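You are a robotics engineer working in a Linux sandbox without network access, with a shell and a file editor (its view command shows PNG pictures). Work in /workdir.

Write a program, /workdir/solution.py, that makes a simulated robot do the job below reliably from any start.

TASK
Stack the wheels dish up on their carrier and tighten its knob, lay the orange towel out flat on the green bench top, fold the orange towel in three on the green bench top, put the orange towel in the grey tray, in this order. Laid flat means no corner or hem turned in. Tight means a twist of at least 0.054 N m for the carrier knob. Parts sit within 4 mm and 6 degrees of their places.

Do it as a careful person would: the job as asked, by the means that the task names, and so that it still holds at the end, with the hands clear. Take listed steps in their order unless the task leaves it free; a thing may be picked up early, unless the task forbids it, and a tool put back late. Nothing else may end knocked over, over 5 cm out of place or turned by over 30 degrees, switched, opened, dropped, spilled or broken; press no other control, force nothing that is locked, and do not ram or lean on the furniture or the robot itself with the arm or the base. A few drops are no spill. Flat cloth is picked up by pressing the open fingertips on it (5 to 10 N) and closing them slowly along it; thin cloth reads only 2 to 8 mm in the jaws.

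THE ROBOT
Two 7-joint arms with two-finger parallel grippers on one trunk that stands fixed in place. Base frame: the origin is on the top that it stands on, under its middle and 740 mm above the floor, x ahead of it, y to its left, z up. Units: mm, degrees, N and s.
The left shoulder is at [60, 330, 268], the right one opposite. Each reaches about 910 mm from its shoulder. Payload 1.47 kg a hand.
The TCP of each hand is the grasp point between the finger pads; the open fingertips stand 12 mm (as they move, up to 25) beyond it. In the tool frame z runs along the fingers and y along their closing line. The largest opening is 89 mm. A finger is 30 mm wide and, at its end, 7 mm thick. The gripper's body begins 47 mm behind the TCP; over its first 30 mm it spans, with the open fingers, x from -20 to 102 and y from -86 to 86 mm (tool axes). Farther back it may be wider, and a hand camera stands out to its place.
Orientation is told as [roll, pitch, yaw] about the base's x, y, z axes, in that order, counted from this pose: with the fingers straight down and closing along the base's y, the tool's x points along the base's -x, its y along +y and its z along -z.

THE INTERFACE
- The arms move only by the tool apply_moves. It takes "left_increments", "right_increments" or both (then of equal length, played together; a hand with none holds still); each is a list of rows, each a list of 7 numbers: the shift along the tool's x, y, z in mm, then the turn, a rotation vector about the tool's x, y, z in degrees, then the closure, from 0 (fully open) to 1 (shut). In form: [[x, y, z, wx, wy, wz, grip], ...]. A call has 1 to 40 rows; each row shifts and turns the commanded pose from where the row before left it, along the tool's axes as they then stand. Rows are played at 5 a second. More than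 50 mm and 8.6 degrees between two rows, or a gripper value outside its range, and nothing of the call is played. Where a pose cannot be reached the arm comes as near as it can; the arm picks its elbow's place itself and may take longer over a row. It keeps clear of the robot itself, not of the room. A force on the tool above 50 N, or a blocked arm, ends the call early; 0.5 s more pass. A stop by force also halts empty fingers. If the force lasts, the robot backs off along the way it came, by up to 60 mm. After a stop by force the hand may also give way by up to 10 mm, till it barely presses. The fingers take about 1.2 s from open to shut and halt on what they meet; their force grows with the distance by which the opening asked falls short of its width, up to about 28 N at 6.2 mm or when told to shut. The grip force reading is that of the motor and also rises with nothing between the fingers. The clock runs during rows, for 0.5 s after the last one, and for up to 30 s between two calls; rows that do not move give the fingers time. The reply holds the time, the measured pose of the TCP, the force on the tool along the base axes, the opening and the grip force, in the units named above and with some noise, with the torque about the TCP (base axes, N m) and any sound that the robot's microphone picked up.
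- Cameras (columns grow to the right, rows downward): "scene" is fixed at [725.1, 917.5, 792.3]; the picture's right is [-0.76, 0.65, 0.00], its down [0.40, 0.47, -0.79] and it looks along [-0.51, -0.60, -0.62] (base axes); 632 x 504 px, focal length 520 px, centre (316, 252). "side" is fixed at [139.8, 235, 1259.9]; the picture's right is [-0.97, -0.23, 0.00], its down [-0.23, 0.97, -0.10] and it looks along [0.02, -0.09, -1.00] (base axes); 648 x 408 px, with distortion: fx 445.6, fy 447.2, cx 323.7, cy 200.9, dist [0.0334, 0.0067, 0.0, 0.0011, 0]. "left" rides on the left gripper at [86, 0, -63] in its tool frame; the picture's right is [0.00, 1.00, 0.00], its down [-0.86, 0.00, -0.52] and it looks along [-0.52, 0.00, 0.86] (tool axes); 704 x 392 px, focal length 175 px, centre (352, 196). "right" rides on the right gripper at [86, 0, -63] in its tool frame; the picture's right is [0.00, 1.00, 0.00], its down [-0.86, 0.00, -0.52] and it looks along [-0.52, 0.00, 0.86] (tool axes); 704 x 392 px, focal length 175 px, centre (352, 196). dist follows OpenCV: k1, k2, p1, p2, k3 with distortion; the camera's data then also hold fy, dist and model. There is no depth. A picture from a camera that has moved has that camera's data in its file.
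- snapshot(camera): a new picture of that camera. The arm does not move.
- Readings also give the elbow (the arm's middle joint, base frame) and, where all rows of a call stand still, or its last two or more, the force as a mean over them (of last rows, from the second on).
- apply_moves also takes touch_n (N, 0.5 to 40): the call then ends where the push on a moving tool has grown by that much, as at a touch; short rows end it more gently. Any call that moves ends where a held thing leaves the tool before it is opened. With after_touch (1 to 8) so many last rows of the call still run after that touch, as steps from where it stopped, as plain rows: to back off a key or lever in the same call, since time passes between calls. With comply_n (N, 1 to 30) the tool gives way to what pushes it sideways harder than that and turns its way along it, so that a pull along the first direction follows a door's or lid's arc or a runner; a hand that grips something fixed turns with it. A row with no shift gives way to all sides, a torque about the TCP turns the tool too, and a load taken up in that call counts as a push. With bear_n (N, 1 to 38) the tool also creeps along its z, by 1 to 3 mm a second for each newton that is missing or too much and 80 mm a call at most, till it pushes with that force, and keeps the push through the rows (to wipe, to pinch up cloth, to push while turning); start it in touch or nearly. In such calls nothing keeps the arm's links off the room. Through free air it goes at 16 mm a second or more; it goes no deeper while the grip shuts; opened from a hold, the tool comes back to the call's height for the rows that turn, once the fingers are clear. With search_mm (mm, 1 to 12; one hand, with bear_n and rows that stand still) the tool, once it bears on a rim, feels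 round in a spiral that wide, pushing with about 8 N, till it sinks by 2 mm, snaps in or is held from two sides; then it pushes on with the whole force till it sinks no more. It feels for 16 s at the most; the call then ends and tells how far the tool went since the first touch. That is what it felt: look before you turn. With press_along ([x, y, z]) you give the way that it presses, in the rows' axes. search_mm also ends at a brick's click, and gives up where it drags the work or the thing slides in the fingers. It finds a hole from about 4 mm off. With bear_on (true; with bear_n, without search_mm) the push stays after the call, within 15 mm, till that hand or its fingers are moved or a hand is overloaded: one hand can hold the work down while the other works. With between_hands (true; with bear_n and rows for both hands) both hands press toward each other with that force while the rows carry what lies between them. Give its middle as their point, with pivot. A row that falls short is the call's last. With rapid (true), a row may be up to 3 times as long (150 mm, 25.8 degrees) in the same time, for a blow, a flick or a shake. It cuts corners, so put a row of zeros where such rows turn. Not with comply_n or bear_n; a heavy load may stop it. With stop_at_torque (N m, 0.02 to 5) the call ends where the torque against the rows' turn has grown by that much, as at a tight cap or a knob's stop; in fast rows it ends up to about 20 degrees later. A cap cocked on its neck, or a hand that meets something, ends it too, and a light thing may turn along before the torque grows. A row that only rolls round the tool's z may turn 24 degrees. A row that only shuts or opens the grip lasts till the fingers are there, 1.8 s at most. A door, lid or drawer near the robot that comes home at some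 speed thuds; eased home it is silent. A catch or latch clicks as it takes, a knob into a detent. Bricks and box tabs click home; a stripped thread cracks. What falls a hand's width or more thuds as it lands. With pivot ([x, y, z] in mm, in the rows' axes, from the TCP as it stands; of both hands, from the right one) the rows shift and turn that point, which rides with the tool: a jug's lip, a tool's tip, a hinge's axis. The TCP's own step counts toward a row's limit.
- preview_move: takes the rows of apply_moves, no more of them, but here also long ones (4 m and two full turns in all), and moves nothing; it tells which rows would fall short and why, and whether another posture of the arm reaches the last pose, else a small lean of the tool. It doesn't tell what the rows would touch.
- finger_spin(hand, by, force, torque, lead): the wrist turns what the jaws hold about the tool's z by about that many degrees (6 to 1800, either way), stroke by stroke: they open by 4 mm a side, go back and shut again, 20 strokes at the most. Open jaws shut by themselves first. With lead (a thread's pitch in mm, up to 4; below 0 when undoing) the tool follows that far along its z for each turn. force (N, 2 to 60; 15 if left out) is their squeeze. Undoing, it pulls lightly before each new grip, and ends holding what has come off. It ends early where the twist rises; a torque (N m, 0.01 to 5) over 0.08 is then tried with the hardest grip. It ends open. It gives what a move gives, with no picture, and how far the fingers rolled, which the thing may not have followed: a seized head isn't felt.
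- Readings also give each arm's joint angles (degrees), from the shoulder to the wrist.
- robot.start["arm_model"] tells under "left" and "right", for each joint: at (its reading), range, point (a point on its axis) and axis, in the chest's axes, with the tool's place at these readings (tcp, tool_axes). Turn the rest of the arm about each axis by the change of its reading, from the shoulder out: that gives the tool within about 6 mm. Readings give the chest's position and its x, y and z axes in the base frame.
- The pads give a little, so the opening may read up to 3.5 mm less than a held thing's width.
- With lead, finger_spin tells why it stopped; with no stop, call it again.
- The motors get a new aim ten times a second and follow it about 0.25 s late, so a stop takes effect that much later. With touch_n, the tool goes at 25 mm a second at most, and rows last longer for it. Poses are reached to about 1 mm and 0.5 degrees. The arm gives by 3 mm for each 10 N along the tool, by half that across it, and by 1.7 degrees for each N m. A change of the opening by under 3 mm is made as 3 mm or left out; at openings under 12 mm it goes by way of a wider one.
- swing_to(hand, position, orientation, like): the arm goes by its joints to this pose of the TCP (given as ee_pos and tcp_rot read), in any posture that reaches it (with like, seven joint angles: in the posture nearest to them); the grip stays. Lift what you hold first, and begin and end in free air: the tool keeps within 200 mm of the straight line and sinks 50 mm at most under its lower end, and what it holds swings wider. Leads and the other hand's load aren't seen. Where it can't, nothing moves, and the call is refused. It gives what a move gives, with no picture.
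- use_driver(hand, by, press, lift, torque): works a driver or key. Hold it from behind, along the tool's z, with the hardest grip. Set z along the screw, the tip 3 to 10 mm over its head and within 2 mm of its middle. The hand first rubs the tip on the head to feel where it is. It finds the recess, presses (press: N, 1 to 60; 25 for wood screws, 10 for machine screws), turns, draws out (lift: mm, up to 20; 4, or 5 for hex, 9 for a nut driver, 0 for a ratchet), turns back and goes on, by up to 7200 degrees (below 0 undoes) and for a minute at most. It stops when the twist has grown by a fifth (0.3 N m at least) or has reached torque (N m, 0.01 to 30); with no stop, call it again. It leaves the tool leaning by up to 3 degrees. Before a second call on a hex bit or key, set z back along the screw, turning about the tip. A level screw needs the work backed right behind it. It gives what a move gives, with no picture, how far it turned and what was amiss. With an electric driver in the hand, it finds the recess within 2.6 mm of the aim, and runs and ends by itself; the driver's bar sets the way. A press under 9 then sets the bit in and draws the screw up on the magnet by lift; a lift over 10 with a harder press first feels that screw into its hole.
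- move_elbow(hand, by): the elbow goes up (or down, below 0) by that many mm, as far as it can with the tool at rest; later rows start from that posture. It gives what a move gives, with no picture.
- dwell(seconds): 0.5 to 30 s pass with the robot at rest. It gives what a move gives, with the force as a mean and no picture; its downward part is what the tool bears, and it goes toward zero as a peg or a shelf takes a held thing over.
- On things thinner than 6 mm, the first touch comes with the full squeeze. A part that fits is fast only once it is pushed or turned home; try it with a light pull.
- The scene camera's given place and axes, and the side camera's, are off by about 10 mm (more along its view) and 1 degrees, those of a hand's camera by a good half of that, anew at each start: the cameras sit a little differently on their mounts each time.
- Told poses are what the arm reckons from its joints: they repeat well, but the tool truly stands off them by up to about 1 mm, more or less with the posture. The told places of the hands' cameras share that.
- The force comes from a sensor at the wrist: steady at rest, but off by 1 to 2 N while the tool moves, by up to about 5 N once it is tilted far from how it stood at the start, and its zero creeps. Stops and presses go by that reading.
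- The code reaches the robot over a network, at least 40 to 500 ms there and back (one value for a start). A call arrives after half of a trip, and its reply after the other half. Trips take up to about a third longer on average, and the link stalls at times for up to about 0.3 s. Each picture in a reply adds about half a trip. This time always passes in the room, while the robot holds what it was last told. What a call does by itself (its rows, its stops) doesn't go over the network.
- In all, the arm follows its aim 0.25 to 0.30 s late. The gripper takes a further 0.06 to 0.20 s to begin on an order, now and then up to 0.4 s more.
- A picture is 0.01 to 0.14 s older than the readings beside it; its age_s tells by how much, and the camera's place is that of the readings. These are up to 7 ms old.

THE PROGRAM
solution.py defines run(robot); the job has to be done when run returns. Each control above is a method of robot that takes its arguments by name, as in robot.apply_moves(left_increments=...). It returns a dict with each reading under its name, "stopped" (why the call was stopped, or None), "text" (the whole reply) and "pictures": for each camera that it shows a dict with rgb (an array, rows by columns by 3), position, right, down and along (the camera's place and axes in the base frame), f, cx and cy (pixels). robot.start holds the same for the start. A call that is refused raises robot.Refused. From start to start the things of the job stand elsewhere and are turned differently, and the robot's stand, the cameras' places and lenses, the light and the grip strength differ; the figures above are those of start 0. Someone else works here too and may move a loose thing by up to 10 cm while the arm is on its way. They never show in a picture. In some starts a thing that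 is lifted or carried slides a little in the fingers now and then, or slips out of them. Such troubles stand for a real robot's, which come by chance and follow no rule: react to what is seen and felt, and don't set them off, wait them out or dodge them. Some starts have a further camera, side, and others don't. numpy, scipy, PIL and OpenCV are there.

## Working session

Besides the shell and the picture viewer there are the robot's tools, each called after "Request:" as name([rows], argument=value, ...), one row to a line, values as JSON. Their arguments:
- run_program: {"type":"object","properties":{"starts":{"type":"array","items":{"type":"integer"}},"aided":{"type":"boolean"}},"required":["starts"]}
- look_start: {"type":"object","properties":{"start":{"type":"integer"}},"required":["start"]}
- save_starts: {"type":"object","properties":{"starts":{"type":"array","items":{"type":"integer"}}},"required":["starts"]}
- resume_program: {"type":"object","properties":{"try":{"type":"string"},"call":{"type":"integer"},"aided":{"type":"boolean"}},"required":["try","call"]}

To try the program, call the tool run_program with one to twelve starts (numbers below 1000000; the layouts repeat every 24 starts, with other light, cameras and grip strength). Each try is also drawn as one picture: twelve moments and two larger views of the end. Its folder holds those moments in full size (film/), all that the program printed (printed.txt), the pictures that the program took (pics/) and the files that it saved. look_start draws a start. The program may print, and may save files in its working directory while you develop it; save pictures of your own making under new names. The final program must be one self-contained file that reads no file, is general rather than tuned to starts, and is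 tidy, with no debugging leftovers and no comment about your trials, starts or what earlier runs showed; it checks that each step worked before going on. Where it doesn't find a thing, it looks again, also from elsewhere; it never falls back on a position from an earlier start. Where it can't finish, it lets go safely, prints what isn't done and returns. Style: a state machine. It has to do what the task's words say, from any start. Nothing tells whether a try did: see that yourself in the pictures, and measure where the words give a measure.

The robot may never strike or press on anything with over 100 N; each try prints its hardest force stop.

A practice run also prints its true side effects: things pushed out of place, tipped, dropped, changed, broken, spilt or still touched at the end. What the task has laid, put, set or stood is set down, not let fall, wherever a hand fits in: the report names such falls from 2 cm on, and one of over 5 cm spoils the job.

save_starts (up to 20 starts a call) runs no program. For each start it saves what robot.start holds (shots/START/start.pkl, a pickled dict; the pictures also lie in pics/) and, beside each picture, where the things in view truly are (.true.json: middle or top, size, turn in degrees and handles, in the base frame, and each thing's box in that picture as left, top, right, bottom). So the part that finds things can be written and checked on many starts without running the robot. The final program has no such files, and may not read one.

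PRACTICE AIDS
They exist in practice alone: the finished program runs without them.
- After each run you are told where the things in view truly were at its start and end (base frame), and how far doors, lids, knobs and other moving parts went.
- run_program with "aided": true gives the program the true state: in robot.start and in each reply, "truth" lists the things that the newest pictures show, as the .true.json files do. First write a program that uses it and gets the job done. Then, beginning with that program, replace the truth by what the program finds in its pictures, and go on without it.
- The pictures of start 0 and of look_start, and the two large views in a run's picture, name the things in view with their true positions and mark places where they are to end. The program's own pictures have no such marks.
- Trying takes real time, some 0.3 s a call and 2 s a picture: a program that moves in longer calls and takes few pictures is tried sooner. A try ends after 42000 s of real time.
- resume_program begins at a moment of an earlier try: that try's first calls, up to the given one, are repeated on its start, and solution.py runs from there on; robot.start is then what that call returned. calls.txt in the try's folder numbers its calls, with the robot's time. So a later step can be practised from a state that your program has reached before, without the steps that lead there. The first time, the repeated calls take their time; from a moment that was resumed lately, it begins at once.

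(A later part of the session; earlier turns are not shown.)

```bash
cd /workdir; cat src/c_cell.py src/z_run.py
```

```text
# ------------------------------------------------------------------------- what is on the bench

HEADINGS = np.arange(-150.0, 151.0, 7.5)  # counted from the direction in which the arm points
MID_BENCH = np.array([340.0, 0.0])
SLOPES_IN_VIEW = (-0.92, 0.26)  # of a hand camera's rays, toward its side
PARKED, ASIDE = 46.0, 70.0  # how far an arm turns outward to wait, and to make way for the other


def upright_over(hand, point, z, roll=0.0):
    return np.array([point[0], point[1], z, azimuth(hand, point) + roll, 0.0, 0.0])


def parked(hand):
    return upright_over(hand, SHOULDER[hand][:2] + 430.0 * compass(PARKED * SIDE[hand]), 240.0)


def aside(hand):
    return upright_over(hand, SHOULDER[hand][:2] + 465.0 * compass(ASIDE * SIDE[hand]), 240.0)


class Cell:
    """What is known of the things on the bench, and the means to look at them again."""

    def __init__(self, robot):
        self.robot, self.arms, self.hand_eye = robot, Arms(robot), HandEye()
        self.bench = self.carrier = self.knob = self.tray = self.towel = None
        self.wheels, self.missed_pinches, self.stacked, self.surveys = [], [], 0, 0

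    def look(self, hand):
        return View(self.robot.snapshot(camera=hand)["pictures"][hand], self.hand_eye.mount[hand])

    def blocks(self, but=None):
        """The rigid things as obstacles, but for the one at the given place."""
        blocks = [Block(wheel, WHEEL_RADIUS, WHEEL_HEIGHT) for wheel in self.wheels]
        if self.knob is not None:
            blocks.append(Block(self.knob, KNOB_RADIUS, KNOB_HEIGHT))
        if self.carrier is not None:
            blocks += [Block(self.carrier, FOOT_RADIUS, FOOT_HEIGHT),
                       Block(self.carrier, WHEEL_RADIUS, hub_level(self.stacked)),
                       Block(self.carrier, KNOB_RADIUS, STACK_TOP + KNOB_HEIGHT)]
        if self.tray is not None:
            blocks += tray_walls(self.tray)
        return [block for block in blocks if but is None or length(block.centre - but) > 1.0]

    def clearance(self, points):
        """How far the points lie from the bench's edge and from all that stands on it."""
        blocks = self.blocks() + TRUNK + PEDESTALS + ([] if self.tray is None else [tray_outline(self.tray)])
        return np.minimum.reduce([block.gap(points) for block in blocks] + [self.bench.margin(points)])

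    def floor(self, point):
        return TRAY_FLOOR if self.tray is not None and tray_outline(self.tray).gap(point) < 0.0 else 0.0

    def is_waiting(self, hand):
        return min(length(self.arms.aim[hand] - pose) for pose in (parked(hand), aside(hand))) < 10.0

    def go(self, goals, **how):
        """Bring the hands to their goals; a hand without one waits at the side."""
        arms = self.arms
        self.unwind(goals)
        idle = {hand: parked(hand) for hand in HANDS if hand not in goals and not self.is_waiting(hand)}
        for hand, goal in goals.items():
            if OTHER[hand] not in goals and length(goal[:2] - SHOULDER[OTHER[hand]][:2]) < 300.0:
                arms.travel(idle, self.blocks(), **how)
                self.make_way(hand, goal[None])
                idle = {}
        try:
            arms.travel({**idle, **goals}, self.blocks(), **how)
        except NoWay:
            arms.travel({hand: parked(hand) for hand in {**idle, **goals}}, self.blocks(), load=how.get("load", 0.0))
            arms.travel(goals, self.blocks(), **how)

    def unwind(self, hands):
        """Bring back to its plain posture an arm that has wound up about its upper link."""
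        arms = self.arms
        wound = [hand for hand in hands if abs(arms.joints(hand)[2]) > (45.0 if self.is_waiting(hand) else WOUND_UP)]
        if wound and not any(map(arms.holds, HANDS)):
            arms.travel({hand: parked(hand) for hand in HANDS if not self.is_waiting(hand)}, self.blocks())
            for hand in wound:
                print("DEV unwind", hand, round(arms.joints(hand)[2]))
                arms.swing(hand, parked(hand), -PARKED)

    def make_way(self, hand, poses):
        """Turn the housing on the waiting arm's shoulder away if this hand comes close to it at these poses."""
        arms, waiting = self.arms, OTHER[hand]
        margins = np.minimum(Body(hand, poses, arms.width(hand)).gap_to(arms.body(waiting)) - 35.0,
                             length(poses[:, :2] - SHOULDER[waiting][:2]) - 250.0)
        toward = SIDE[waiting] * azimuth(waiting, poses[margins.argmin()])
        first_joint = -90.0 - toward + (95.0 if toward > -30.0 else -95.0)
        if margins.min() < 0.0 and self.is_waiting(waiting) and abs(arms.joints(waiting)[0] - first_joint) > 25.0:
            print("DEV make way", waiting, round(first_joint))
            arms.swing(waiting, aside(waiting), first_joint)

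    def free_hands(self):
        """Set down whatever the hands hold, open them and draw them up clear of the things."""
        arms = self.arms
        arms.rest(1.0)
        lowered = {hand: [raised(arms.aim[hand], min(30.0 - arms.aim[hand][2], 0.0))] for hand in HANDS if arms.holds(hand)}
        if lowered:
            arms.follow(lowered, step=5.0, touch_n=5.0)
        for hand in HANDS:
            aim = arms.aim[hand]
            arms.move(hand, aim, raised(aim, np.clip(175.0 - aim[2], 0.0, 70.0)),
                      opening=min(arms.width(hand) + 24.0, OPEN), step=20.0)

    def look_down_on(self, points, z, ahead=0.0, hands=HANDS):
        """Get the points into one picture, with their middle about `ahead` of the TCP on the camera's side."""
        middle, options = np.mean(points, axis=0), []
        for hand in hands:
            poses = np.array([upright_over(hand, within_reach(hand, middle + shift, 300.0, 640.0), z, roll)
                              for shift in level_grid((-120, -120), (161, 121), 40.0, 0.0).reshape(-1, 3)[:, :2] for roll in HEADINGS])
            side, present = compass(poses[:, 3]), self.arms.aim[hand]
            slopes = (((points - poses[:, None, :2]) * side[:, None]).sum(-1) - CAMERA[0]) / (z - CAMERA[2])
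            score = (np.minimum(Body(hand, poses, self.arms.width(hand)).room(self.blocks()), 20.0)
                     - 80.0 * np.abs(slopes - np.clip(slopes, *SLOPES_IN_VIEW)).max(1)
                     - 0.06 * length(poses[:, :2] + ahead * side - middle)
                     - 0.02 * np.abs(poses[:, 3] - present[3]) - 0.003 * length(poses[:, :2] - present[:2])
                     - 10.0 * (length(poses[:, :2] - SHOULDER[OTHER[hand]][:2]) < 250.0))
            options.append((score.max(), hand, poses[score.argmax()]))
        _, hand, pose = max(options, key=lambda option: option[0])
        self.go({hand: pose})
        return self.look(hand)

    def survey(self):
        """Look over the whole bench, each time from other places."""
        ahead, roll = [(365.0, 0.0), (330.0, 90.0), (430.0, -45.0)][self.surveys % 3]
        self.surveys += 1
        pictures = []
        for middle in (165.0, -165.0):
            self.go({hand: np.array([ahead, middle + 285.0 * SIDE[hand], 320.0, roll * SIDE[hand], 0.0, 0.0])
                     for hand in HANDS}, opening=OPEN)
            pictures += [(hand, self.look(hand).picture) for hand in HANDS]
        self.take_stock(pictures)
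        for hand in reversed(HANDS):
            if self.wheels and not self.hand_eye.is_known(hand):
                self.calibrate(hand)
                self.take_stock(pictures)

    def take_stock(self, pictures):
        views = [View(picture, self.hand_eye.mount[hand]) for hand, picture in pictures]
        self.bench = Bench(views)

        def best_first(finder):
            found = [(fit, view) for view in views for fit in finder(view, self.bench)]
            found.sort(key=lambda pair: length(pair[0].centre - pair[1].position[:2]) - 400.0 * pair[0].share)
            return [fit for fit, _ in found]

        self.carrier = next((fit.centre for fit in best_first(find_carriers)), None)
        self.knob = next((fit.centre for fit in best_first(find_knobs)), None)
        self.towel = next((fit.centre for fit in best_first(find_towels)), None)
        self.tray = next(iter(best_first(find_trays)), self.tray)
        self.wheels = []
        for fit in best_first(self.loose_hubs):
            if all(length(fit.centre - wheel) > 45.0 for wheel in self.wheels):
                self.wheels.append(fit.centre)

    def loose_hubs(self, view, bench):
        fits = find_hubs(view, bench)
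        if self.carrier is None or not self.stacked:
            return fits
        top = view.on_plane(view.project(at_height(self.carrier, hub_level(self.stacked))), HUB_HEIGHT)
        return [fit for fit in fits if length(fit.centre - top) > 35.0]

    def calibrate(self, hand):
        wheel = min(self.wheels, key=lambda wheel: length(wheel - (380.0, 130.0 * SIDE[hand])))
        over = within_reach(hand, np.maximum(wheel, (290.0, -np.inf)), 330.0, 620.0)
        for z, roll in ((250.0, 0.0), (165.0, 110.0), (165.0, 0.0), (165.0, -110.0)):
            self.go({hand: upright_over(hand, over, z, roll)})
            view = self.look(hand)
            self.hand_eye.learn(hand, view, self.loose_hubs(view, self.bench))

    def see_wheel(self, hand, near):
        """Where the wheel that was last seen at `near` lies now, and by how many quarter turns it has toppled."""
        view = self.look(hand)
        self.hand_eye.learn(hand, view, self.loose_hubs(view, self.bench))
        view = View(view.picture, self.hand_eye.mount[hand])
        self.wheels = [wheel for wheel in self.wheels if length(wheel - near) > 1.0]
        fresh = [fit.centre for fit in self.loose_hubs(view, self.bench) if length(fit.centre - near) < 150.0
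                 and all(length(fit.centre - wheel) > WHEEL_RADIUS for wheel in self.wheels)]
        if not fresh:
            raise Setback("the wheel is not where it was")
        self.wheels.append(min(fresh, key=lambda place: length(place - near)))
        return self.wheels[-1], wheel_topple(view, self.wheels[-1])

    def see_knob(self, hand, near):
        view = self.look(hand)
        self.knob = min((fit.centre for fit in find_knobs(view, self.bench)), key=lambda place: length(place - near), default=None)
        if self.knob is None:
            raise Setback("the knob is not where it was")
        quarters = knob_topple(view, self.knob)
        if quarters == 2:
            self.knob = fit_knob(view, self.knob, -KNOB_NECK).centre
        return self.knob, quarters

    def forget(self, place):
        """Take the loose part at this place off the plan of the bench."""
        self.wheels = [wheel for wheel in self.wheels if length(wheel - place) > 1.0]
        if self.knob is not None and length(self.knob - place) < 1.0:
            self.knob = None

    def look_at_tray(self):
        """Look down on the tray and note where it stands now; returns the view."""
        if self.tray is None:
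            raise Setback("the tray is not in view")
        view = self.look_down_on(oblong_corners(Oblong(*self.tray[:2], TRAY_LENGTH, TRAY_WIDTH), -40.0), 260.0)
        fits = find_trays(view, self.bench)
        if not fits:
            raise Setback("the tray is not where it was")
        self.tray = fits[0]
        return view

    def notice_moves(self, view):
        """Follow the tray and the carrier where the view shows them well away from where they stood."""
        for fit in find_trays(view, self.bench):
            if self.tray is None or view.is_above(fit.centre) and 12.0 < length(fit.centre - self.tray.centre) < 130.0:
                print("DEV tray moved", self.tray, fit)
                self.tray = fit
        places = [fit.centre for fit in find_carriers(view, self.bench) if view.is_above(fit.centre)]
        nearest = min(places, key=lambda place: length(place - self.carrier), default=self.carrier)
        if 15.0 < length(nearest - self.carrier) < 130.0:
            print("DEV carrier moved", self.carrier, nearest)
            self.carrier = nearest

    def see_carrier(self, view):
        """Note where the carrier stands now; tell whether it is in the view."""
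        fits = [fit_foot(view, self.carrier)]
        if not is_foot(view, fits[0], 0.45):
            fits = find_carriers(view, self.bench)
        if fits:
            self.carrier = min(fits, key=lambda fit: length(fit.centre - self.carrier)).centre
        return bool(fits)


# ----------------------------------------------------------------------------- state machine

TIME_LIMIT = 2400.0  # s; then the robot gives up
MOST_VISITS = {State.FREE_HANDS: 12, State.SET_ASIDE: 14, State.TURN_OVER: 14, State.TIGHTEN_KNOB: 6,
               State.LIFT_TOWEL: 26, State.SCOOP_TOWEL: 24, State.CHECK_TOWEL: 100}
TIME_LIMIT = 760.0  # DEV


class Job:
    def __init__(self, robot):
        self.robot, self.cell = robot, Cell(robot)
        self.carrier, self.towel = CarrierWork(self.cell), TowelWork(self.cell)
        self.handlers = {
            State.SURVEY: self.survey,
            State.CHECK_CARRIER: self.carrier.check_carrier,
            State.PICK_PART: self.carrier.pick_part,
            State.TURN_OVER: self.carrier.turn_over,
            State.SET_ASIDE: self.carrier.set_aside,
            State.BRING_OVER_ROD: self.carrier.bring_over_rod,
            State.THREAD_WHEEL: self.carrier.thread_wheel,
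            State.START_KNOB: self.carrier.start_knob,
            State.TIGHTEN_KNOB: self.carrier.tighten_knob,
            State.CHECK_TOWEL: self.towel.check_towel,
            State.LIFT_TOWEL: self.towel.lift_towel,
            State.LAY_TOWEL: self.towel.lay_towel,
            State.SMOOTH_TOWEL: self.towel.smooth_towel,
            State.FOLD_TOWEL: self.towel.fold_towel,
            State.SCOOP_TOWEL: self.towel.scoop_towel,
            State.STOW_TOWEL: self.towel.stow_towel,
            State.CHECK_TRAY: self.towel.check_tray,
            State.FREE_HANDS: self.free_hands,
        }

    def survey(self):
        self.cell.survey()
        if self.cell.carrier is None:
            raise Setback("the carrier is not in view")
        return State.CHECK_TOWEL if self.carrier.knob_is_tight else State.CHECK_CARRIER

    def free_hands(self):
        self.cell.free_hands()
        return State.SURVEY

    def step(self, state):
        """Run one state and return the next."""
        try:
            return self.handlers[state]()
        except (Setback, self.robot.Refused) as trouble:
            print(f"{state.name}: {trouble}")
        if state is State.BRING_OVER_ROD and self.carrier.holds_part():
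            return State.SET_ASIDE
        if state in (State.LIFT_TOWEL, State.LAY_TOWEL) and self.towel.hangs_by_one_hand():
            return State.LAY_TOWEL
        if state in (State.SCOOP_TOWEL, State.STOW_TOWEL) and self.towel.may_stow_again():
            return State.STOW_TOWEL
        return State.FREE_HANDS

    def undone(self):
        steps = {"stack the wheels": self.cell.stacked == WHEEL_COUNT, "tighten the knob": self.carrier.knob_is_tight,
                 "lay the towel out flat": self.towel.was_flat, "fold the towel in three": self.towel.is_pleated,
                 "put the towel in the tray": self.towel.is_stowed}
        return [step for step, done in steps.items() if not done]

    def run(self):
        state, visits = State.SURVEY, Counter()
        while (state is not State.DONE and visits[state] < MOST_VISITS.get(state, 40)
               and (self.cell.arms.reading["clock"] < TIME_LIMIT or any(map(self.cell.arms.holds, HANDS)))):
            visits[state] += 1
            print("DEV", state.name, self.robot.n, self.cell.arms.reading["clock"], self.cell.stacked, self.cell.carrier)
            if state is State.CHECK_TOWEL and visits[state] == 1: print("DEV mounts", {h: m.round(3).tolist() for h, m in self.cell.hand_eye.mount.items()})
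            state = self.step(state)
        try:
            self.cell.free_hands()
            self.cell.go({})
        except (Setback, self.robot.Refused) as trouble:
            print(f"The arms are not parked: {trouble}")
        print("Not done: " + ", ".join(self.undone()) if self.undone() else "The job is done.")


def run(robot):
    Job(robot).run()
```

```bash
cd /workdir; cat src/d_wheels.py
```

```text
# ------------------------------------------------------------------------- the wheels and knob

class State(Enum):
    SURVEY = auto()
    CHECK_CARRIER = auto()
    PICK_PART = auto()
    TURN_OVER = auto()
    SET_ASIDE = auto()
    BRING_OVER_ROD = auto()
    THREAD_WHEEL = auto()
    START_KNOB = auto()
    TIGHTEN_KNOB = auto()
    CHECK_TOWEL = auto()
    LIFT_TOWEL = auto()
    LAY_TOWEL = auto()
    SMOOTH_TOWEL = auto()
    FOLD_TOWEL = auto()
    SCOOP_TOWEL = auto()
    STOW_TOWEL = auto()
    CHECK_TRAY = auto()
    FREE_HANDS = auto()
    DONE = auto()


# A kind of part: its size, where its middle lies in the jaws, and how wide they open round it.
Part = namedtuple("Part", "name radius height offset opening mask")
WHEEL = Part("wheel", WHEEL_RADIUS, WHEEL_HEIGHT, (-1.0, 0.0, 18.5), OPEN, View.hub_mask)
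KNOB = Part("knob", KNOB_RADIUS, KNOB_HEIGHT, (0.0, 0.0, 20.0), 62.0, View.knob_mask)
Grasp = namedtuple("Grasp", "part hand tilt")

ROD_CLEARING_TILT = 22.0  # lets the rod pass the palm while the lower two wheels go down
ANY_TILT = (0.0, 11.0, -12.0, ROD_CLEARING_TILT, -25.0, 32.0)
KNOB_TORQUE = 0.08
KNOB_GRIP_LEVEL = STACK_TOP + 32.0  # keeps the fingertips off the top wheel
THREAD_TURNS = 6.3
TURNING_TILTS = np.linspace(-52.0, 33.0, 5)

# A loose part that is not upright: by how many quarter turns, and the bearing of its axis if that is known.
Toppled = namedtuple("Toppled", "part place quarters axis", defaults=(None,))


def grasp_offset(grasp):
    """Where the part's middle lies in the tool frame; a steep grasp keeps the fingertips off the bench."""
    part, slant = grasp.part, math.radians(abs(grasp.tilt))
    deepest = (part.height / 2 - 2.5 - 15.0 * math.sin(slant)) / math.cos(slant)
    return part.offset[:2] + (max(part.offset[2], tip_length(2 * part.radius) - deepest),)


def grasp_pose(grasp, place, bottom, heading):
    """The pose(s) that hold the part level over the place, with its underside at the given height."""
    middle = at_height(place, bottom + grasp.part.height / 2)
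    return pose_holding(middle, grasp_offset(grasp), heading, compass(heading) * grasp.tilt)


def quarter_turn(part, place, heading, is_lying):
    """The poses that tip a part a quarter turn about the closing line, held by the corners of the fingertips."""
    flat, slant = part.height / 2, math.radians(-TURNING_TILTS[0])
    before, after = (part.radius, flat) if is_lying else (flat, part.radius)
    to_corner = min((before - 2.5 - 3.5 * math.cos(slant)) / math.sin(slant), 15.0)
    offset = (to_corner - 15.0, 0.0, tip_length(2 * part.radius) - 3.5)
    heights = (before, *[part.radius + 12.0] * 3, after + 6.0)
    return np.stack([pose_holding(at_height(place, z), offset, heading, compass(heading) * tilt)
                     for z, tilt in zip(heights, TURNING_TILTS)])


def attempt_key(grasp, place):
    return (grasp, *np.round(place / 40.0))


class CarrierWork:
    """The states that stack the wheels and screw the knob down."""

    def __init__(self, cell):
        self.cell, self.arms = cell, cell.arms
        self.grasp = self.picked_at = self.toppled = None
        self.attempts = Counter()  # of each grasp at each place, since the last part went on
        self.knob_is_on = self.knob_is_tight = False

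    # Planning.

    def best_heading(self, grasp, place, bottoms):
        """(room, heading) for holding the part over the place at each of the heights."""
        headings = azimuth(grasp.hand, place) + HEADINGS
        present = self.arms.aim[grasp.hand][3]
        headings[np.abs(headings - present).argmin()] = np.clip(present, headings[0], headings[-1])
        poses = np.stack([grasp_pose(grasp, place, bottom, headings) for bottom in bottoms])
        blocks = self.cell.blocks(but=place)
        room = Body(grasp.hand, poses, grasp.part.opening).room(blocks).min(0)
        score = np.minimum(room, 24.0) - 0.02 * np.abs(headings - present)
        if self.cell.towel is not None:
            heap = Block(self.cell.towel, 140.0, 60.0)
            score += 0.1 * np.minimum(heap.distance(point_on(poses[0], CAMERA)) - 30.0, 0.0)
        return room[score.argmax()], headings[score.argmax()]

    def pick_heading(self, grasp, place):
        return self.best_heading(grasp, place, (0.0, 50.0))

    def rod_heading(self, grasp):
        seat = FOOT_HEIGHT + self.cell.stacked * WHEEL_HEIGHT
        return self.best_heading(grasp, self.cell.carrier, (seat, ROD_TOP + 20.0))

    def plan_turn(self, toppled):
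        """(room, hand, heading) for turning a part over where it lies; the wrist swings best across the arm."""
        options = []
        for hand in HANDS:
            headings = azimuth(hand, toppled.place) + HEADINGS
            poses = np.concatenate([quarter_turn(toppled.part, toppled.place, headings, is_lying) for is_lying in (False, True)])
            room = Body(hand, poses, toppled.part.opening).room(self.cell.blocks(but=toppled.place)).min(0)
            room -= np.maximum(60.0 - np.abs(HEADINGS), 0.0)
            if toppled.axis is not None:
                room -= np.maximum(np.abs(wrap(headings - toppled.axis, 180.0)) - 15.0, 0.0)
            if self.cell.towel is not None:
                room = np.minimum(room, length(point_on(poses[-1], CAMERA)[:, :2] - self.cell.towel) - 120.0)
            score = np.minimum(room, 6.0) - 0.1 * np.abs(np.abs(HEADINGS) - 105.0)
            score -= 0.02 * abs(length(toppled.place - SHOULDER[hand][:2]) - 450.0)
            options.append((score.max(), room[score.argmax()], hand, headings[score.argmax()]))
        return max(options)[1:]

    def tilts_for_rod(self):
        if self.cell.stacked == WHEEL_COUNT:
            return (0.0,)
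        return (ROD_CLEARING_TILT,) if self.cell.stacked < 2 else ANY_TILT[:-1]

    def choose_spot(self):
        """A free spot where the held part can be set down, and taken up again for the rod."""
        cell, part = self.cell, self.grasp.part
        onward = max((Grasp(part, hand, tilt) for hand in HANDS for tilt in self.tilts_for_rod()),
                     key=lambda grasp: self.rod_heading(grasp)[0])
        spots = level_grid((130.0, -260.0), (471.0, 521.0), 20.0, 0.0).reshape(-1, 3)[:, :2]
        free = cell.clearance(spots)
        if cell.towel is not None:
            free = np.minimum(free, length(spots - cell.towel) - 140.0)
        reach = np.maximum(*[np.abs(length(spots - SHOULDER[grasp.hand][:2]) - 450.0) for grasp in (self.grasp, onward)])
        merit = np.minimum(free, 85.0) - 0.03 * length(spots - MID_BENCH) - 0.5 * np.maximum(reach - 190.0, 0.0)

        def room(spot):
            turning = self.plan_turn(self.toppled._replace(place=spot, axis=None))[0] + 5.0 if self.toppled else math.inf
            return min(self.pick_heading(self.grasp, spot)[0], self.pick_heading(onward, spot)[0], turning, 10.0)

        return max(spots[np.argsort(-merit)[:15]], key=room)

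    def choose_grasp(self):
        """(grasp, place, whether the part can go to the rod in that grasp)."""
        part, places = (KNOB, [self.cell.knob]) if self.cell.stacked == WHEEL_COUNT else (WHEEL, self.cell.wheels)
        grasps = [Grasp(part, hand, tilt) for hand in HANDS for tilt in ANY_TILT]
        at_rod = {grasp: self.rod_heading(grasp)[0] for grasp in grasps if grasp.tilt in self.tilts_for_rod()}
        enough = min(max(at_rod.values()) - 1.0, 6.0)
        options = []
        for grasp in grasps:
            for place in places:
                room = self.pick_heading(grasp, place)[0]
                direct = at_rod.get(grasp, -math.inf) >= enough and room >= 4.0
                score = (100.0 * direct + min(room, at_rod[grasp] if direct else room, 20.0) - 0.1 * abs(grasp.tilt)
                         - 0.01 * length(place - self.cell.carrier) - 0.005 * length(place - self.arms.aim[grasp.hand][:2])
                         - 60.0 * max(self.attempts[attempt_key(grasp, place)] - 1, 0))
                options += [(score, grasp, place, direct)] * int(room > -12.0)
        if not options:
            raise Setback(f"the {part.name} is out of reach")
        return max(options, key=lambda option: option[0])[1:]

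    # Sensing.

    def holds_part(self):
        grasp = self.grasp
        least = grasp and (grasp.part.height if self.toppled else 2 * grasp.part.radius)
        return bool(grasp) and self.arms.holds(grasp.hand) and least - 5.0 < self.arms.width(grasp.hand) < 2 * grasp.part.radius + 5.0

    def place_in_jaws(self, view):
        """The pixel in the middle of the held part's coloured face."""
        face = point_on(self.arms.pose(self.grasp.hand), np.add(grasp_offset(self.grasp), (0, 0, -10)))
        return patch_middle(self.grasp.part.mask(view), view.project(face))

    def underside(self):
        return point_on(self.arms.pose(self.grasp.hand), grasp_offset(self.grasp))[2] - self.grasp.part.height / 2

    def lower_to(self, bottom, step, force):
        hand = self.grasp.hand
        drop = self.underside() - bottom + self.arms.aim[hand][2] - self.arms.pose(hand)[2]
        return self.arms.move(hand, raised(self.arms.aim[hand], -drop), step=step, touch_n=force)

    def find_rod(self):
        """Dab the knob down at places round the aim until the rod's tip goes into its bore."""
        hand = self.grasp.hand
        over = self.arms.aim[hand]
        for offset in [(0.0, 0.0), *(1.3 * compass(np.arange(0.0, 720.0, 144.0))), *(2.4 * compass(np.arange(30.0, 360.0, 45.0)))]:
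            self.arms.move(hand, shifted(over, offset))
            if not self.lower_to(ROD_TOP - 9.0, 1.5, 5.0) or not self.holds_part():
                return False
            print("DEV knob", self.underside().round(1))
            if self.underside() < ROD_TOP - 2.5:
                return True
        return False

    def let_go(self, rise):
        hand, opening = self.grasp.hand, min(2 * self.grasp.part.radius + 22.0, OPEN)
        self.arms.move(hand, self.arms.aim[hand], raised(self.arms.aim[hand], rise), opening=opening, step=25.0)

    # States.

    def check_carrier(self):
        cell = self.cell
        view = cell.look_down_on([cell.carrier], 205.0, hands=[self.grasp.hand] if self.grasp else HANDS)
        if not cell.see_carrier(view):
            raise Setback("the carrier is not where it was")
        self.knob_is_on = any(ring_share(view, view.knob_mask(), cell.carrier, 10.0, STACK_TOP + KNOB_HEIGHT + rise) > 0.7
                              for rise in (0.0, 8.0)) and cell.stacked == WHEEL_COUNT
        if self.knob_is_on:
            return State.CHECK_TOWEL if self.knob_is_tight else State.TIGHTEN_KNOB
        cell.stacked, self.knob_is_tight = count_stack(view, cell.carrier), False
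        if cell.stacked < WHEEL_COUNT and not cell.wheels:
            raise Setback("no loose wheel is in view")
        if cell.stacked == WHEEL_COUNT and cell.knob is None:
            raise Setback("the knob is not in view")
        return State.PICK_PART

    def pick_part(self):
        cell, arms = self.cell, self.arms
        grasp, place, direct = self.choose_grasp()
        part, hand = grasp.part, grasp.hand
        heading = self.pick_heading(grasp, place)[1]
        self.attempts[attempt_key(grasp, place)] += 1
        cell.go({hand: grasp_pose(grasp, place, 42.0, heading)}, opening=part.opening)
        seen, quarters = (cell.see_wheel if part is WHEEL else cell.see_knob)(hand, place)
        if length(seen - place) > 9.0:
            return State.PICK_PART
        axis = self.toppled.axis if self.toppled and quarters == 1 else None
        self.toppled = Toppled(part, seen, quarters, axis) if quarters else None
        if self.toppled and (part is WHEEL or grasp.tilt == 0.0) and self.plan_turn(self.toppled)[0] > 0.0:
            return State.TURN_OVER
        self.grasp, pose = grasp, grasp_pose(grasp, seen, 0.0, heading)
        arms.settle(hand, raised(pose, 24.0))
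        if arms.move(hand, raised(arms.aim[hand], -24.0), step=5.0, touch_n=4.0):
            arms.move(hand, raised(pose, 42.0))
            return State.PICK_PART
        arms.grip(hand, 0.0)
        if not self.holds_part():
            self.let_go(42.0)
            return State.PICK_PART
        self.picked_at = self.place_in_jaws(cell.look(hand))
        cell.forget(seen)
        arms.move(hand, raised(pose, 50.0), step=20.0)
        return State.BRING_OVER_ROD if direct and not self.toppled else State.SET_ASIDE

    def turn_over(self):
        """Tip a toppled part on by quarter turns, setting it down between the open jaws after each."""
        arms, (part, place, quarters, _) = self.arms, self.toppled
        _, hand, heading = self.plan_turn(self.toppled)
        self.grasp, self.toppled = Grasp(part, hand, 0.0), None
        turns = [quarter_turn(part, place, heading, is_lying) for is_lying in (False, True)[-quarters:]]
        print("DEV turn", hand, round(heading - azimuth(hand, place)), quarters, place.round())
        self.cell.go({hand: raised(turns[0][0], 45.0)}, opening=part.opening)
        self.attempts.clear()
        for poses in turns:
            arms.settle(hand, raised(poses[0], 30.0 if poses is turns[0] else 8.0))
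            arms.move(hand, raised(arms.aim[hand], poses[0][2] - arms.pose(hand)[2]), step=4.0, touch_n=4.0)
            arms.grip(hand, 0.0)
            print("DEV turn width", arms.width(hand))
            if not self.holds_part():
                self.toppled = Toppled(part, place, 1, heading + 90.0)
                break
            if arms.move(hand, raised(poses[0], 12.0), *poses[1:], step=10.0, turn=6.0):
                break
            arms.move(hand, raised(poses[-1], -9.0), step=1.5, touch_n=3.0)
            arms.move(hand, arms.aim[hand], raised(poses[2], -6.0), opening=2 * part.radius + 14.0)
        arms.move(hand, arms.aim[hand], raised(arms.aim[hand], 50.0), opening=part.opening, step=25.0)
        return State.CHECK_CARRIER

    def set_aside(self):
        """Set the part down, to take it up anew."""
        if not self.holds_part():
            raise Setback(f"the {self.grasp.part.name} slipped out")
        cell, grasp, spot = self.cell, self.grasp, self.choose_spot()
        cell.go({grasp.hand: grasp_pose(grasp, spot, 45.0, self.pick_heading(grasp, spot)[1])}, load=grasp.part.radius)
        self.lower_to(12.0, 5.0, 6.0)
        self.lower_to(-8.0, 2.0, 3.0)
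        self.let_go(60.0)
        if grasp.part is WHEEL:
            cell.wheels.append(spot)
        else:
            cell.knob = spot
        self.toppled = None
        return State.CHECK_CARRIER

    def bring_over_rod(self):
        if not self.holds_part():
            raise Setback(f"the {self.grasp.part.name} slipped out")
        cell, grasp = self.cell, self.grasp
        expected, heading = cell.carrier, self.rod_heading(grasp)[1]
        cell.go({grasp.hand: grasp_pose(grasp, expected, ROD_TOP + 24.0, heading)}, load=grasp.part.radius)
        view = cell.look(grasp.hand)
        slid = length(self.place_in_jaws(view) - self.picked_at)
        print("DEV slid", slid, self.picked_at)
        if slid > 3.0 + 0.5 * len(self.attempts) ** 1.5 or not cell.see_carrier(view):
            return State.SET_ASIDE
        if length(cell.carrier - expected) > 9.0:
            return State.BRING_OVER_ROD
        self.arms.settle(grasp.hand, grasp_pose(grasp, cell.carrier, ROD_TOP + 5.0, heading))
        return State.THREAD_WHEEL if grasp.part is WHEEL else State.START_KNOB

    def thread_wheel(self):
        arms, hand = self.arms, self.grasp.hand
        seat = FOOT_HEIGHT + self.cell.stacked * WHEEL_HEIGHT
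        over_rod = arms.aim[hand][2] + 19.0
        if self.lower_to(max(ROD_TOP - 24.0, seat + 6.0), 3.0, 4.0) and self.holds_part():
            arms.move(hand, *[arms.aim[hand]] * 5, bear_n=8.0, search_mm=5.0)
        for force in (10.0, 14.0, 18.0, 22.0):
            if self.holds_part() and self.underside() > seat + 7.0:
                self.lower_to(seat + 4.0, 5.0, force)
        if self.holds_part() and self.underside() > seat + 1.0:
            self.lower_to(seat - 2.0, 1.5, 4.0)
        if not self.holds_part():
            self.let_go(over_rod - arms.aim[hand][2])
            raise Setback("the wheel slipped out")
        if self.underside() > seat + 12.0:
            arms.move(hand, raised(arms.aim[hand], over_rod - arms.aim[hand][2]), step=10.0)
            return State.SET_ASIDE
        self.let_go(over_rod - arms.aim[hand][2])
        self.attempts.clear()
        return State.CHECK_CARRIER

    def start_knob(self):
        """Set the knob on the rod and run it most of the way down, in long strokes of the wrist."""
        arms, hand = self.arms, self.grasp.hand
        last, first = self.stroke_range(hand, arms.aim[hand])
        self.roll_to(first, arms.aim[hand][2])
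        if not self.find_rod():
            arms.move(hand, raised(arms.aim[hand], 32.0))
            return State.SET_ASIDE
        to_turn = 360.0 * (THREAD_TURNS - 0.5)
        while True:
            stroke = min(first - last, to_turn)
            to_turn -= stroke
            stopped = self.roll_to(first - stroke, arms.aim[hand][2] - THREAD_PITCH * stroke / 360.0,
                                   stop_at_torque=2.0 * KNOB_TORQUE)
            arms.grip(hand, 2 * KNOB_RADIUS + 15.0)
            if stopped or min(stroke, to_turn) < 45.0:
                return State.TIGHTEN_KNOB
            self.roll_to(first, max(arms.aim[hand][2], KNOB_GRIP_LEVEL))
            arms.grip(hand, 0.0)
            if not self.holds_part():
                self.let_go(40.0)
                raise Setback("the knob came off the rod")

    def tighten_knob(self):
        cell, arms = self.cell, self.arms
        self.grasp = self.grasp if self.grasp and self.grasp.part is KNOB else max(
            (Grasp(KNOB, hand, 0.0) for hand in HANDS), key=lambda grasp: self.rod_heading(grasp)[0])
        hand = self.grasp.hand
        if length(arms.aim[hand][:2] - cell.carrier) > 4.0 or self.underside() > ROD_TOP + 10.0:
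            over = grasp_pose(self.grasp, cell.carrier, ROD_TOP + 30.0, self.rod_heading(self.grasp)[1])
            cell.go({hand: over}, opening=KNOB.opening)
            arms.settle(hand, over)
            self.lower_to(STACK_TOP + 3.0, 5.0, 4.0)
        self.roll_to(np.mean(self.stroke_range(hand, arms.aim[hand])), KNOB_GRIP_LEVEL)
        reply = cell.robot.finger_spin(hand=hand, by=900, force=15, torque=KNOB_TORQUE, lead=THREAD_PITCH)
        arms.take_over(reply, hand)
        self.knob_is_tight = "twist" in (reply["stopped"] or "")
        self.let_go(40.0)
        return State.CHECK_CARRIER

    def stroke_range(self, hand, pose):
        """The least and greatest heading to which the upright hand can roll freely at this pose."""
        turns = np.arange(-360.0, 361.0, 6.0)
        poses = np.tile(pose, (len(turns), 1))
        poses[:, 3] += turns
        room = Body(hand, poses, 2 * KNOB_RADIUS + 15.0).room(self.cell.blocks(but=self.cell.carrier))
        barred = turns[room < min(room[len(turns) // 2] - 10.0, 8.0)]
        return pose[3] + barred[barred < 0].max() + 6.0, pose[3] + barred[barred > 0].min() - 6.0

    def roll_to(self, heading, z, **options):
        pose = self.arms.aim[self.grasp.hand].copy()
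        pose[2:4] = z, heading
        return self.arms.move(self.grasp.hand, pose, turn=23.0, rapid=True, **options)
```

```bash
cd /workdir; cat src/e_cloth.py
```

```text
# ---------------------------------------------------------------------------- handling cloth

TIP = (0.0, 0.0, tip_length(0.0))
PINCH_OPENING, PINCH_FORCE = 34.0, 6.5
SCOOP_TRIAL = (25.0, 65.0)  # how far a scooped end is drawn back and up, to see that it all comes along

# Where a hand pinches the cloth, and the bearing of the hem there, from the right hand to the left.
Hold = namedtuple("Hold", "point hem")

# A station is [x, y, z, bearing, span]: the middle between the fingertips that hold a hem, the
# bearing from the right hand to the left, and their distance, which is 0 for a single hand.


def pinch_options(hand, hold, floor, blocks, onward):
    """The best poses, with their scores, in which the fingers stand on the cloth and close across its hem.

    The hand is to have room there, above there, and after each of the `onward` shifts.
    """
    side, twist, tilt = (grid.ravel() for grid in np.meshgrid(
        (0.0, 180.0), np.arange(-60.0, 61.0, 15.0), np.arange(-30.0, 31.0, 7.5)))
    ahead = azimuth(hand, hold.point)
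    heading = ahead + wrap(hold.hem + 90.0 - 90.0 * SIDE[hand] + side + twist - ahead)
    edge = TIP + np.outer(np.sign(tilt), (9.0, 0.0, 0.0))
    poses = pose_holding(at_height(hold.point, floor), edge, heading, compass(heading) * tilt[:, None])
    rooms = Body(hand, np.stack([poses, raised(poses, 60.0), *(shifted(poses, by) for by in onward)]), PINCH_OPENING).room(blocks)
    scores = (np.minimum(rooms[:2].min(0) - 15.0, 0.0) + 10.0 * np.minimum(rooms[:2].min(0) - 3.0, 0.0)
              + 0.5 * np.minimum(rooms.min(0), 0.0) - 0.2 * np.abs(twist) - 0.4 * np.abs(tilt) - side / 45.0)
    best = np.argsort(-scores)[:30]
    return poses[best], scores[best]


def pinch_doubt(cell, point):
    """What speaks against a pinch here: the bench's edge, a rigid thing between the jaws, earlier misses."""
    straddled = PINCH_OPENING / 2 + 8.0 - min((block.gap(point) for block in cell.blocks()), default=math.inf)
    misses = sum(length(point - miss) < 12.0 for miss in cell.missed_pinches)
    return 2.0 * max(18.0 - cell.bench.margin(point), 0.0) + 300.0 * (straddled > 0.0) + 15.0 * misses ** 2


def plan_clasp(cell, holds, onward=()):
    """The best clasp for these holds; its score is 0 at best."""
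    options = {hand: pinch_options(hand, hold, cell.floor(hold.point), cell.blocks(), onward) for hand, hold in holds.items()}
    doubt = sum(pinch_doubt(cell, hold.point) for hold in holds.values())
    if len(holds) == 1:
        (hand, (poses, scores)), = options.items()
        return Clasp(cell, holds, {hand: poses[0]}, scores[0] - doubt)
    (left, left_scores), (right, right_scores) = options["left"], options["right"]
    gaps = Body("left", left[:, None], PINCH_OPENING).gap_to(Body("right", right[None], PINCH_OPENING))
    scores = left_scores[:, None] + right_scores + 2.0 * np.minimum(gaps + 8.0, 0.0)
    row, column = np.unravel_index(scores.argmax(), scores.shape)
    return Clasp(cell, holds, {"left": left[row], "right": right[column]}, scores.max() - doubt)


def cheapest_chain(costs, options, start):
    """The index of one option for each step, so that their costs and the changes between them are least."""
    changes = 0.004 * length(options[:, None] - options) ** 2
    total, came_from = costs[0] + 0.004 * length(options - start) ** 2, []
    for cost in costs[1:]:
        sums = total[:, None] + changes
        came_from.append(sums.argmin(0))
        total = sums.min(0) + cost
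    chain = [total.argmin()]
    for links in reversed(came_from):
        chain.append(links[chain[-1]])
    return chain[::-1]


def closely_spaced(stations, step=45.0):
    """The stations after the first, with more between those that lie far apart."""
    stations = np.asarray(stations, float)
    counts = np.ceil(np.abs(np.diff(stations, axis=0) * [1, 1, 1, 3, 0.5]).max(1) / step + 1e-6).astype(int)
    return np.concatenate([resampled(stations[index:index + 2], count + 1)[1:] for index, count in enumerate(counts)])


class Clasp:
    """One hand or both holding a hem."""

    WRISTS = np.array([(twist, x, y) for twist in range(-75, 76, 25) for x in range(-48, 49, 12)
                       for y in range(-48, 49, 12) if math.hypot(x, y) < 55], float)
    UNTWISTED = WRISTS[WRISTS[:, 0] == 0.0]

    def __init__(self, cell, holds, poses, score=0.0):
        self.cell, self.arms, self.holds, self.poses, self.score = cell, cell.arms, holds, dict(poses), score
        self.wrists = self.WRISTS  # the twists and leans to choose from while carrying
        tips = np.array([point_on(poses[hand], TIP) for hand in HANDS if hand in poses])
        line = tips[0, :2] - tips[-1, :2]
        hem = bearing(line) if len(holds) == 2 else next(iter(holds.values())).hem
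        self.station = np.array([*tips.mean(0), hem, length(line)])
        self.to_hem = {hand: poses[hand][3] - hem - wrap(hold.hem - hem) for hand, hold in holds.items()}

    def plan(self, stations):
        """(score, path of each hand) through the stations, with the wrists turned aside no more than needed."""
        stations = closely_spaced([self.station, *stations])
        steps, twists, leans = np.arange(len(stations)), self.wrists[:, 0], self.wrists[:, 1:]
        unease = 0.05 * np.abs(twists) + (0.06 + 0.3 * (stations[:, 2:3] < 40.0)) * length(leans)
        poses, bodies, rooms, paths, scores = {}, {}, {}, {}, {}
        for hand in self.holds:
            tips = stations[:, :3] + np.pad(SIDE[hand] * stations[:, 4:] / 2 * compass(stations[:, 3]), ((0, 0), (0, 1)))
            poses[hand] = pose_holding(tips[:, None], TIP, stations[:, 3:4] + self.to_hem[hand] + twists, leans)
            bodies[hand] = Body(hand, poses[hand], PINCH_OPENING)
            rooms[hand] = bodies[hand].room(self.cell.blocks())
        for hand in (2 * list(self.holds))[:2 * len(self.holds) - 1]:
            room, start = rooms[hand], self.poses[hand][3:] - (self.station[3] + self.to_hem[hand], 0.0, 0.0)
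            if OTHER[hand] in paths:
                other = Body(OTHER[hand], paths[OTHER[hand]][:, None], PINCH_OPENING)
                room = np.minimum(room, bodies[hand].gap_to(other) + 10.0)
            chain = cheapest_chain(unease + np.maximum(12.0 - room, 0.0), self.wrists, start)
            paths[hand] = poses[hand][steps, chain]
            scores[hand] = min(room[steps, chain].min() - 8.0, 0.0) - unease[steps, chain].mean()
        return sum(scores.values()), paths

    def carry(self, stations, step=28.0):
        score, paths = self.plan(stations)
        print("DEV carry", round(score, 1), np.round(stations[-1]))
        if score < -70.0:
            raise Setback("there is no clear way for the towel")
        if len(paths) == 1:
            self.cell.make_way(*next(iter(paths.items())))
        stopped = self.arms.follow(paths, step=step)
        if stopped or any(length(self.arms.pose(hand) - path[-1]) > 22.0 for hand, path in paths.items()):
            raise Setback(stopped or "an arm fell short with the towel")
        self.station, self.poses = np.array(stations[-1], float), {hand: path[-1] for hand, path in paths.items()}

    def shift(self, *shifts, **how):
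        """Move the hands alike, by each of the shifts from where they are."""
        return self.arms.follow({hand: [shifted(self.arms.aim[hand], by) for by in shifts] for hand in self.holds}, **how)

    def is_holding(self):
        return all(self.arms.holds(hand) for hand in self.holds)

    def press(self, outline, opening, force):
        """Set the fingertips on the cloth; tell whether it still lay there."""
        cell, arms = self.cell, self.arms
        cell.go({hand: raised(pose, 60.0) for hand, pose in self.poses.items()}, opening=opening)
        hand = next(iter(self.holds))
        if not outline.is_still_in(cell.look(hand), self.holds[hand].point):
            return False
        arms.aim.update({hand: arms.pose(hand) for hand in self.holds})
        stopped = arms.follow({hand: [raised(pose, 24.0), pose] for hand, pose in self.poses.items()}, step=(18.0, 4.0))
        if stopped:
            raise Setback(stopped)
        self.bear_down(force)
        print("DEV pinch", [pose.round() for pose in self.poses.values()])
        return True

    def bear_down(self, force):
        arms = self.arms
        for _ in range(5):
            lack = {hand: force - arms.force(hand)[2] for hand in self.holds}
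            if max(map(abs, lack.values())) < 2.0:
                break
            arms.follow({hand: [raised(arms.aim[hand], -0.3 * lack[hand])] for hand in self.holds})

    def take(self, outline):
        """Press the open fingertips on the cloth and close them; tell whether every hand has it."""
        misses = self.cell.missed_pinches
        self.cell.missed_pinches = misses + [hold.point for hold in self.holds.values()]
        if not self.press(outline, PINCH_OPENING, PINCH_FORCE):
            return False
        self.shift(*[(0.0, 0.0)] * 5, opening=[*np.linspace(PINCH_OPENING, 14.0, 4)[1:], 0.0, 0.0])
        print("DEV widths", [self.arms.width(hand) for hand in self.holds])
        self.cell.missed_pinches = misses + [hold.point for hand, hold in self.holds.items() if not self.arms.holds(hand)]
        if not self.is_holding():
            self.let_go()
        return self.is_holding()

    def slide_range(self, way, most):
        """How far, up to `most`, the hands have room to slide this way."""
        runs = np.arange(0.0, most + 1.0, 5.0)
        shifts = np.pad(np.outer(runs, compass(way)), ((0, 0), (0, 4)))
        room = np.min([Body(hand, pose + shifts, 16.0).room(self.cell.blocks()) for hand, pose in self.poses.items()], axis=0)
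        return runs[np.logical_and.accumulate(room >= min(room[0], 3.0))].max()

    def slide(self, by):
        """Slide the fingertips along the bench, parting a little, and lift them off."""
        apart = 4.0 * compass(self.station[3])
        self.arms.follow({hand: [shifted(self.arms.aim[hand], by + SIDE[hand] * apart)] for hand in self.holds}, step=6.0)
        self.shift((0.0, 0.0), (0.0, 0.0, 70.0), step=20.0)

    def stretch(self):
        """Part the hands until the hem between them is just taut."""
        arms, outward = self.arms, compass(self.station[3]) / 2
        arms.follow({hand: [shifted(arms.aim[hand], SIDE[hand] * outward * (TOWEL_LENGTH - self.station[4]))] for hand in HANDS},
                    step=3.0, touch_n=2.0)
        self.poses = dict(arms.aim)
        self.station[4] = length(point_on(self.poses["left"], TIP) - point_on(self.poses["right"], TIP)) - 4.0

    def let_go(self):
        self.shift((0.0, 0.0), (0.0, 0.0), (0.0, 0.0, 70.0), opening=PINCH_OPENING, step=25.0)

    def remaining(self):
        """The clasp of those hands that still hold the cloth, as they stand now."""
        arms = self.arms
        poses = {hand: arms.aim[hand] for hand in self.holds if arms.holds(hand)}
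        return Clasp(self.cell, {hand: Hold(pose[:2], pose[3] - self.to_hem[hand]) for hand, pose in poses.items()}, poses)


class Scoop(Clasp):
    """One hand taking all layers at the end of a folded strip: the inner finger pins them down, and the
    outer one sweeps in along the bench from beyond their edge."""

    WRISTS = Clasp.UNTWISTED
    ALL_LAYERS = (5.2, 8.7)  # in the jaws; with more, a loop props them and the lower layers fall out

    def __init__(self, cell, hand, edge, end, side, twist, opening):
        """`end` is the bearing from the strip to its `edge`; `side` tells which finger is the inner one."""
        self.hand, self.edge, self.side, self.opening, outward = hand, edge, side, opening, compass(end + twist)
        self.ways_tried = []  # of laying it down
        beyond = edge + (4.0 + 15.0 * abs(compass(twist)[1])) * compass(end)
        pin = at_height(beyond - opening * outward, cell.floor(edge) + 3.0)
        self.gathered = (edge - pin[:2]) @ compass(end)
        heading = azimuth(hand, pin) + wrap(end + twist - 90.0 * side - azimuth(hand, pin))
        pose = pose_holding(pin, self.inner_tip(opening), heading, self.dip(opening) * outward)
        room = Body(hand, np.stack([pose, raised(pose, 60.0)]), opening).room(cell.blocks()).min()
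        score = min(room - 15.0, 0.0) + 10.0 * min(room - 3.0, cell.bench.margin(beyond) - 18.0, 0.0)
        super().__init__(cell, {hand: Hold(pose[:2], end)}, {hand: pose}, score)
        self.station[:3] = pin

    def inner_tip(self, opening):
        return 0.0, self.side * opening / 2, tip_length(opening)

    @staticmethod
    def dip(opening):
        """The lean that keeps the outer fingertip on the bench while the inner one stands on the layers."""
        return min(math.degrees(4.0 / (opening + 7.0)), 8.0)

    def sweep(self, openings, lean=(0.0, 0.0)):
        """Move the jaws through these openings with the inner fingertip at rest."""
        aim = self.arms.aim[self.hand]
        pin, outward = point_on(aim, self.inner_tip(max(self.arms.opening[self.hand], 7.0))), compass(aim[3] + 90.0 * self.side)
        poses = [pose_holding(pin, self.inner_tip(width), aim[3], lean + self.dip(width) * outward) for width in np.maximum(openings, 7.0)]
        self.arms.move(self.hand, *poses, opening=openings)

    def is_holding(self):
        return self.arms.holds(self.hand) and self.ALL_LAYERS[0] < self.arms.width(self.hand) < self.ALL_LAYERS[1]

    def take(self, outline):
        """Scoop the end up and lift it a little; put it back unless all its layers come along."""
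        if not self.press(outline, self.opening, 7.0):
            return False
        self.sweep([*np.arange(self.opening - 4.0, 13.0, -4.0), 0.0, 0.0])
        shut = self.poses[self.hand] = self.arms.aim[self.hand]
        print("DEV scoop", self.arms.width(self.hand))
        if self.is_holding():
            self.shift((*(-SCOOP_TRIAL[0] * compass(self.station[3])), SCOOP_TRIAL[1]), step=16.0)
            print("DEV scoop", self.arms.width(self.hand))
        if self.is_holding() and not self.left_a_layer():
            return True
        self.arms.move(self.hand, raised(shut, 2.0), step=16.0)
        self.let_go(self.opening + 8.0)
        return False

    def go_on_from_here(self):
        pose = self.poses[self.hand] = self.arms.aim[self.hand]
        self.station = np.array([*point_on(pose, TIP), pose[3] - self.to_hem[self.hand], 0.0])

    def left_a_layer(self):
        """Whether cloth still lies on the bench where the lifted end was."""
        view = self.cell.look(self.hand)
        places = self.edge + turned(level_grid((-14.0, -40.0), (-5.0, 41.0), 4.0, 0.0).reshape(-1, 3)[:, :2], self.station[3])
        points = np.column_stack([places, np.full(len(places), self.cell.floor(self.edge))])
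        print("DEV left", view.sample(view.towel_mask(), points, 0.0).mean().round(2), self.cell.robot.n)
        return view.sample(view.towel_mask(), points, 0.0).mean() > 0.8

    def let_go(self, opening=54.0, lean=(0.0, 0.0)):
        """Sweep the gathered end out flat again and lift the fingers off."""
        self.sweep([*np.arange(16.0, opening, 8.0), opening], lean)
        self.shift((0.0, 0.0, 70.0), step=25.0)


def lay_stations(centre, way, hem, span, hang, gathered=27.0, drag=24.0):
    """Stations that lay a hanging cloth down round the centre, the hands going the given way.

    So much of its length is `gathered` in the jaws, and by `drag` it is drawn along once it lies.
    """
    profile = np.array([(0.0, 1.08, drag + 36.0), (0.0, 1.01, drag + 30.0), (0.21, 0.9, drag), (0.36, 0.8, drag), (0.6, 0.6, drag),
                        (0.78, 0.42, drag), (0.93, 0.18, drag), (1.0, 0.06, 24.0), (1.0, 0.012, 0.0)])
    laid, hanging, still_to_drag = profile.T
    places = centre + np.outer(laid * (hang - gathered) - still_to_drag - hang / 2, compass(way))
    return np.column_stack([places, hanging * (hang - gathered), np.broadcast_to((hem, span), places.shape)])


def approach(clasp, start, goal, hang):
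    """Stations that bring a hanging cloth from one station to above another, clear of tray and carrier."""
    stations = resampled([start, goal], 9)
    if len(clasp.holds) == 1:
        stations[1:-1, :2] = [within_reach(*clasp.holds, station, 290.0, math.inf) for station in stations[1:-1]]
    near = [Block(station[:2], 0.0, 0.0, (station[4] / 2 + 45.0, 45.0), station[3]).gap(clasp.cell.carrier) < WHEEL_RADIUS
            for station in stations]
    stations[1:-1, 2] = hang + np.where(np.convolve(near, np.ones(5), "same")[1:-1] > 0, STACK_TOP, TRAY_HEIGHT)
    return [np.array([*start[:2], stations[1, 2] / 2 + start[2] / 2, *start[3:]]), *stations[1:-1:2]]


def choose_site(cell, hang, span):
    """The best free place to lay the towel: clear of things, and with its corners in easy reach."""
    pitch = 5.0
    grid = level_grid((-50.0, -560.0), (600.0, 620.0), pitch, 0.0)[..., :2]
    clearance, around = cell.clearance(grid).astype(np.float32), level_grid((-210, -210), (211, 211), pitch, 0.0)
    best = (-math.inf, None)
    for angle in np.arange(-75.0, 76.0, 5.0):
        shape = Block((0.0, 0.0), 0.0, 0.0, (hang / 2, span / 2), angle).gap(around) < pitch / 2
        free = cv2.erode(clearance, shape.astype(np.uint8), borderValue=-100.0)
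        score = 0.6 * np.minimum(free, 50.0) + 2.5 * np.minimum(free, 18.0) - 0.1 * abs(angle) - 0.01 * length(grid - cell.towel)
        for hand, corner in zip(2 * HANDS, oblong_corners(Oblong(0.0, angle, hang, span), 15.0)):
            own, other, trunk, carrier = (length(grid + corner - place[:2]) for place in (
                SHOULDER[hand], SHOULDER[OTHER[hand]], np.zeros(2), cell.carrier))
            strains = (260.0 - own, own - 620.0, 240.0 - other, 170.0 - trunk, 150.0 - carrier)
            score -= 0.003 * sum(np.maximum(strain, 0.0) ** 2 for strain in strains)
        if score.max() > best[0]:
            best = (score.max(), Oblong(grid.reshape(-1, 2)[score.argmax()], angle, hang, span))
    return best[1]
```

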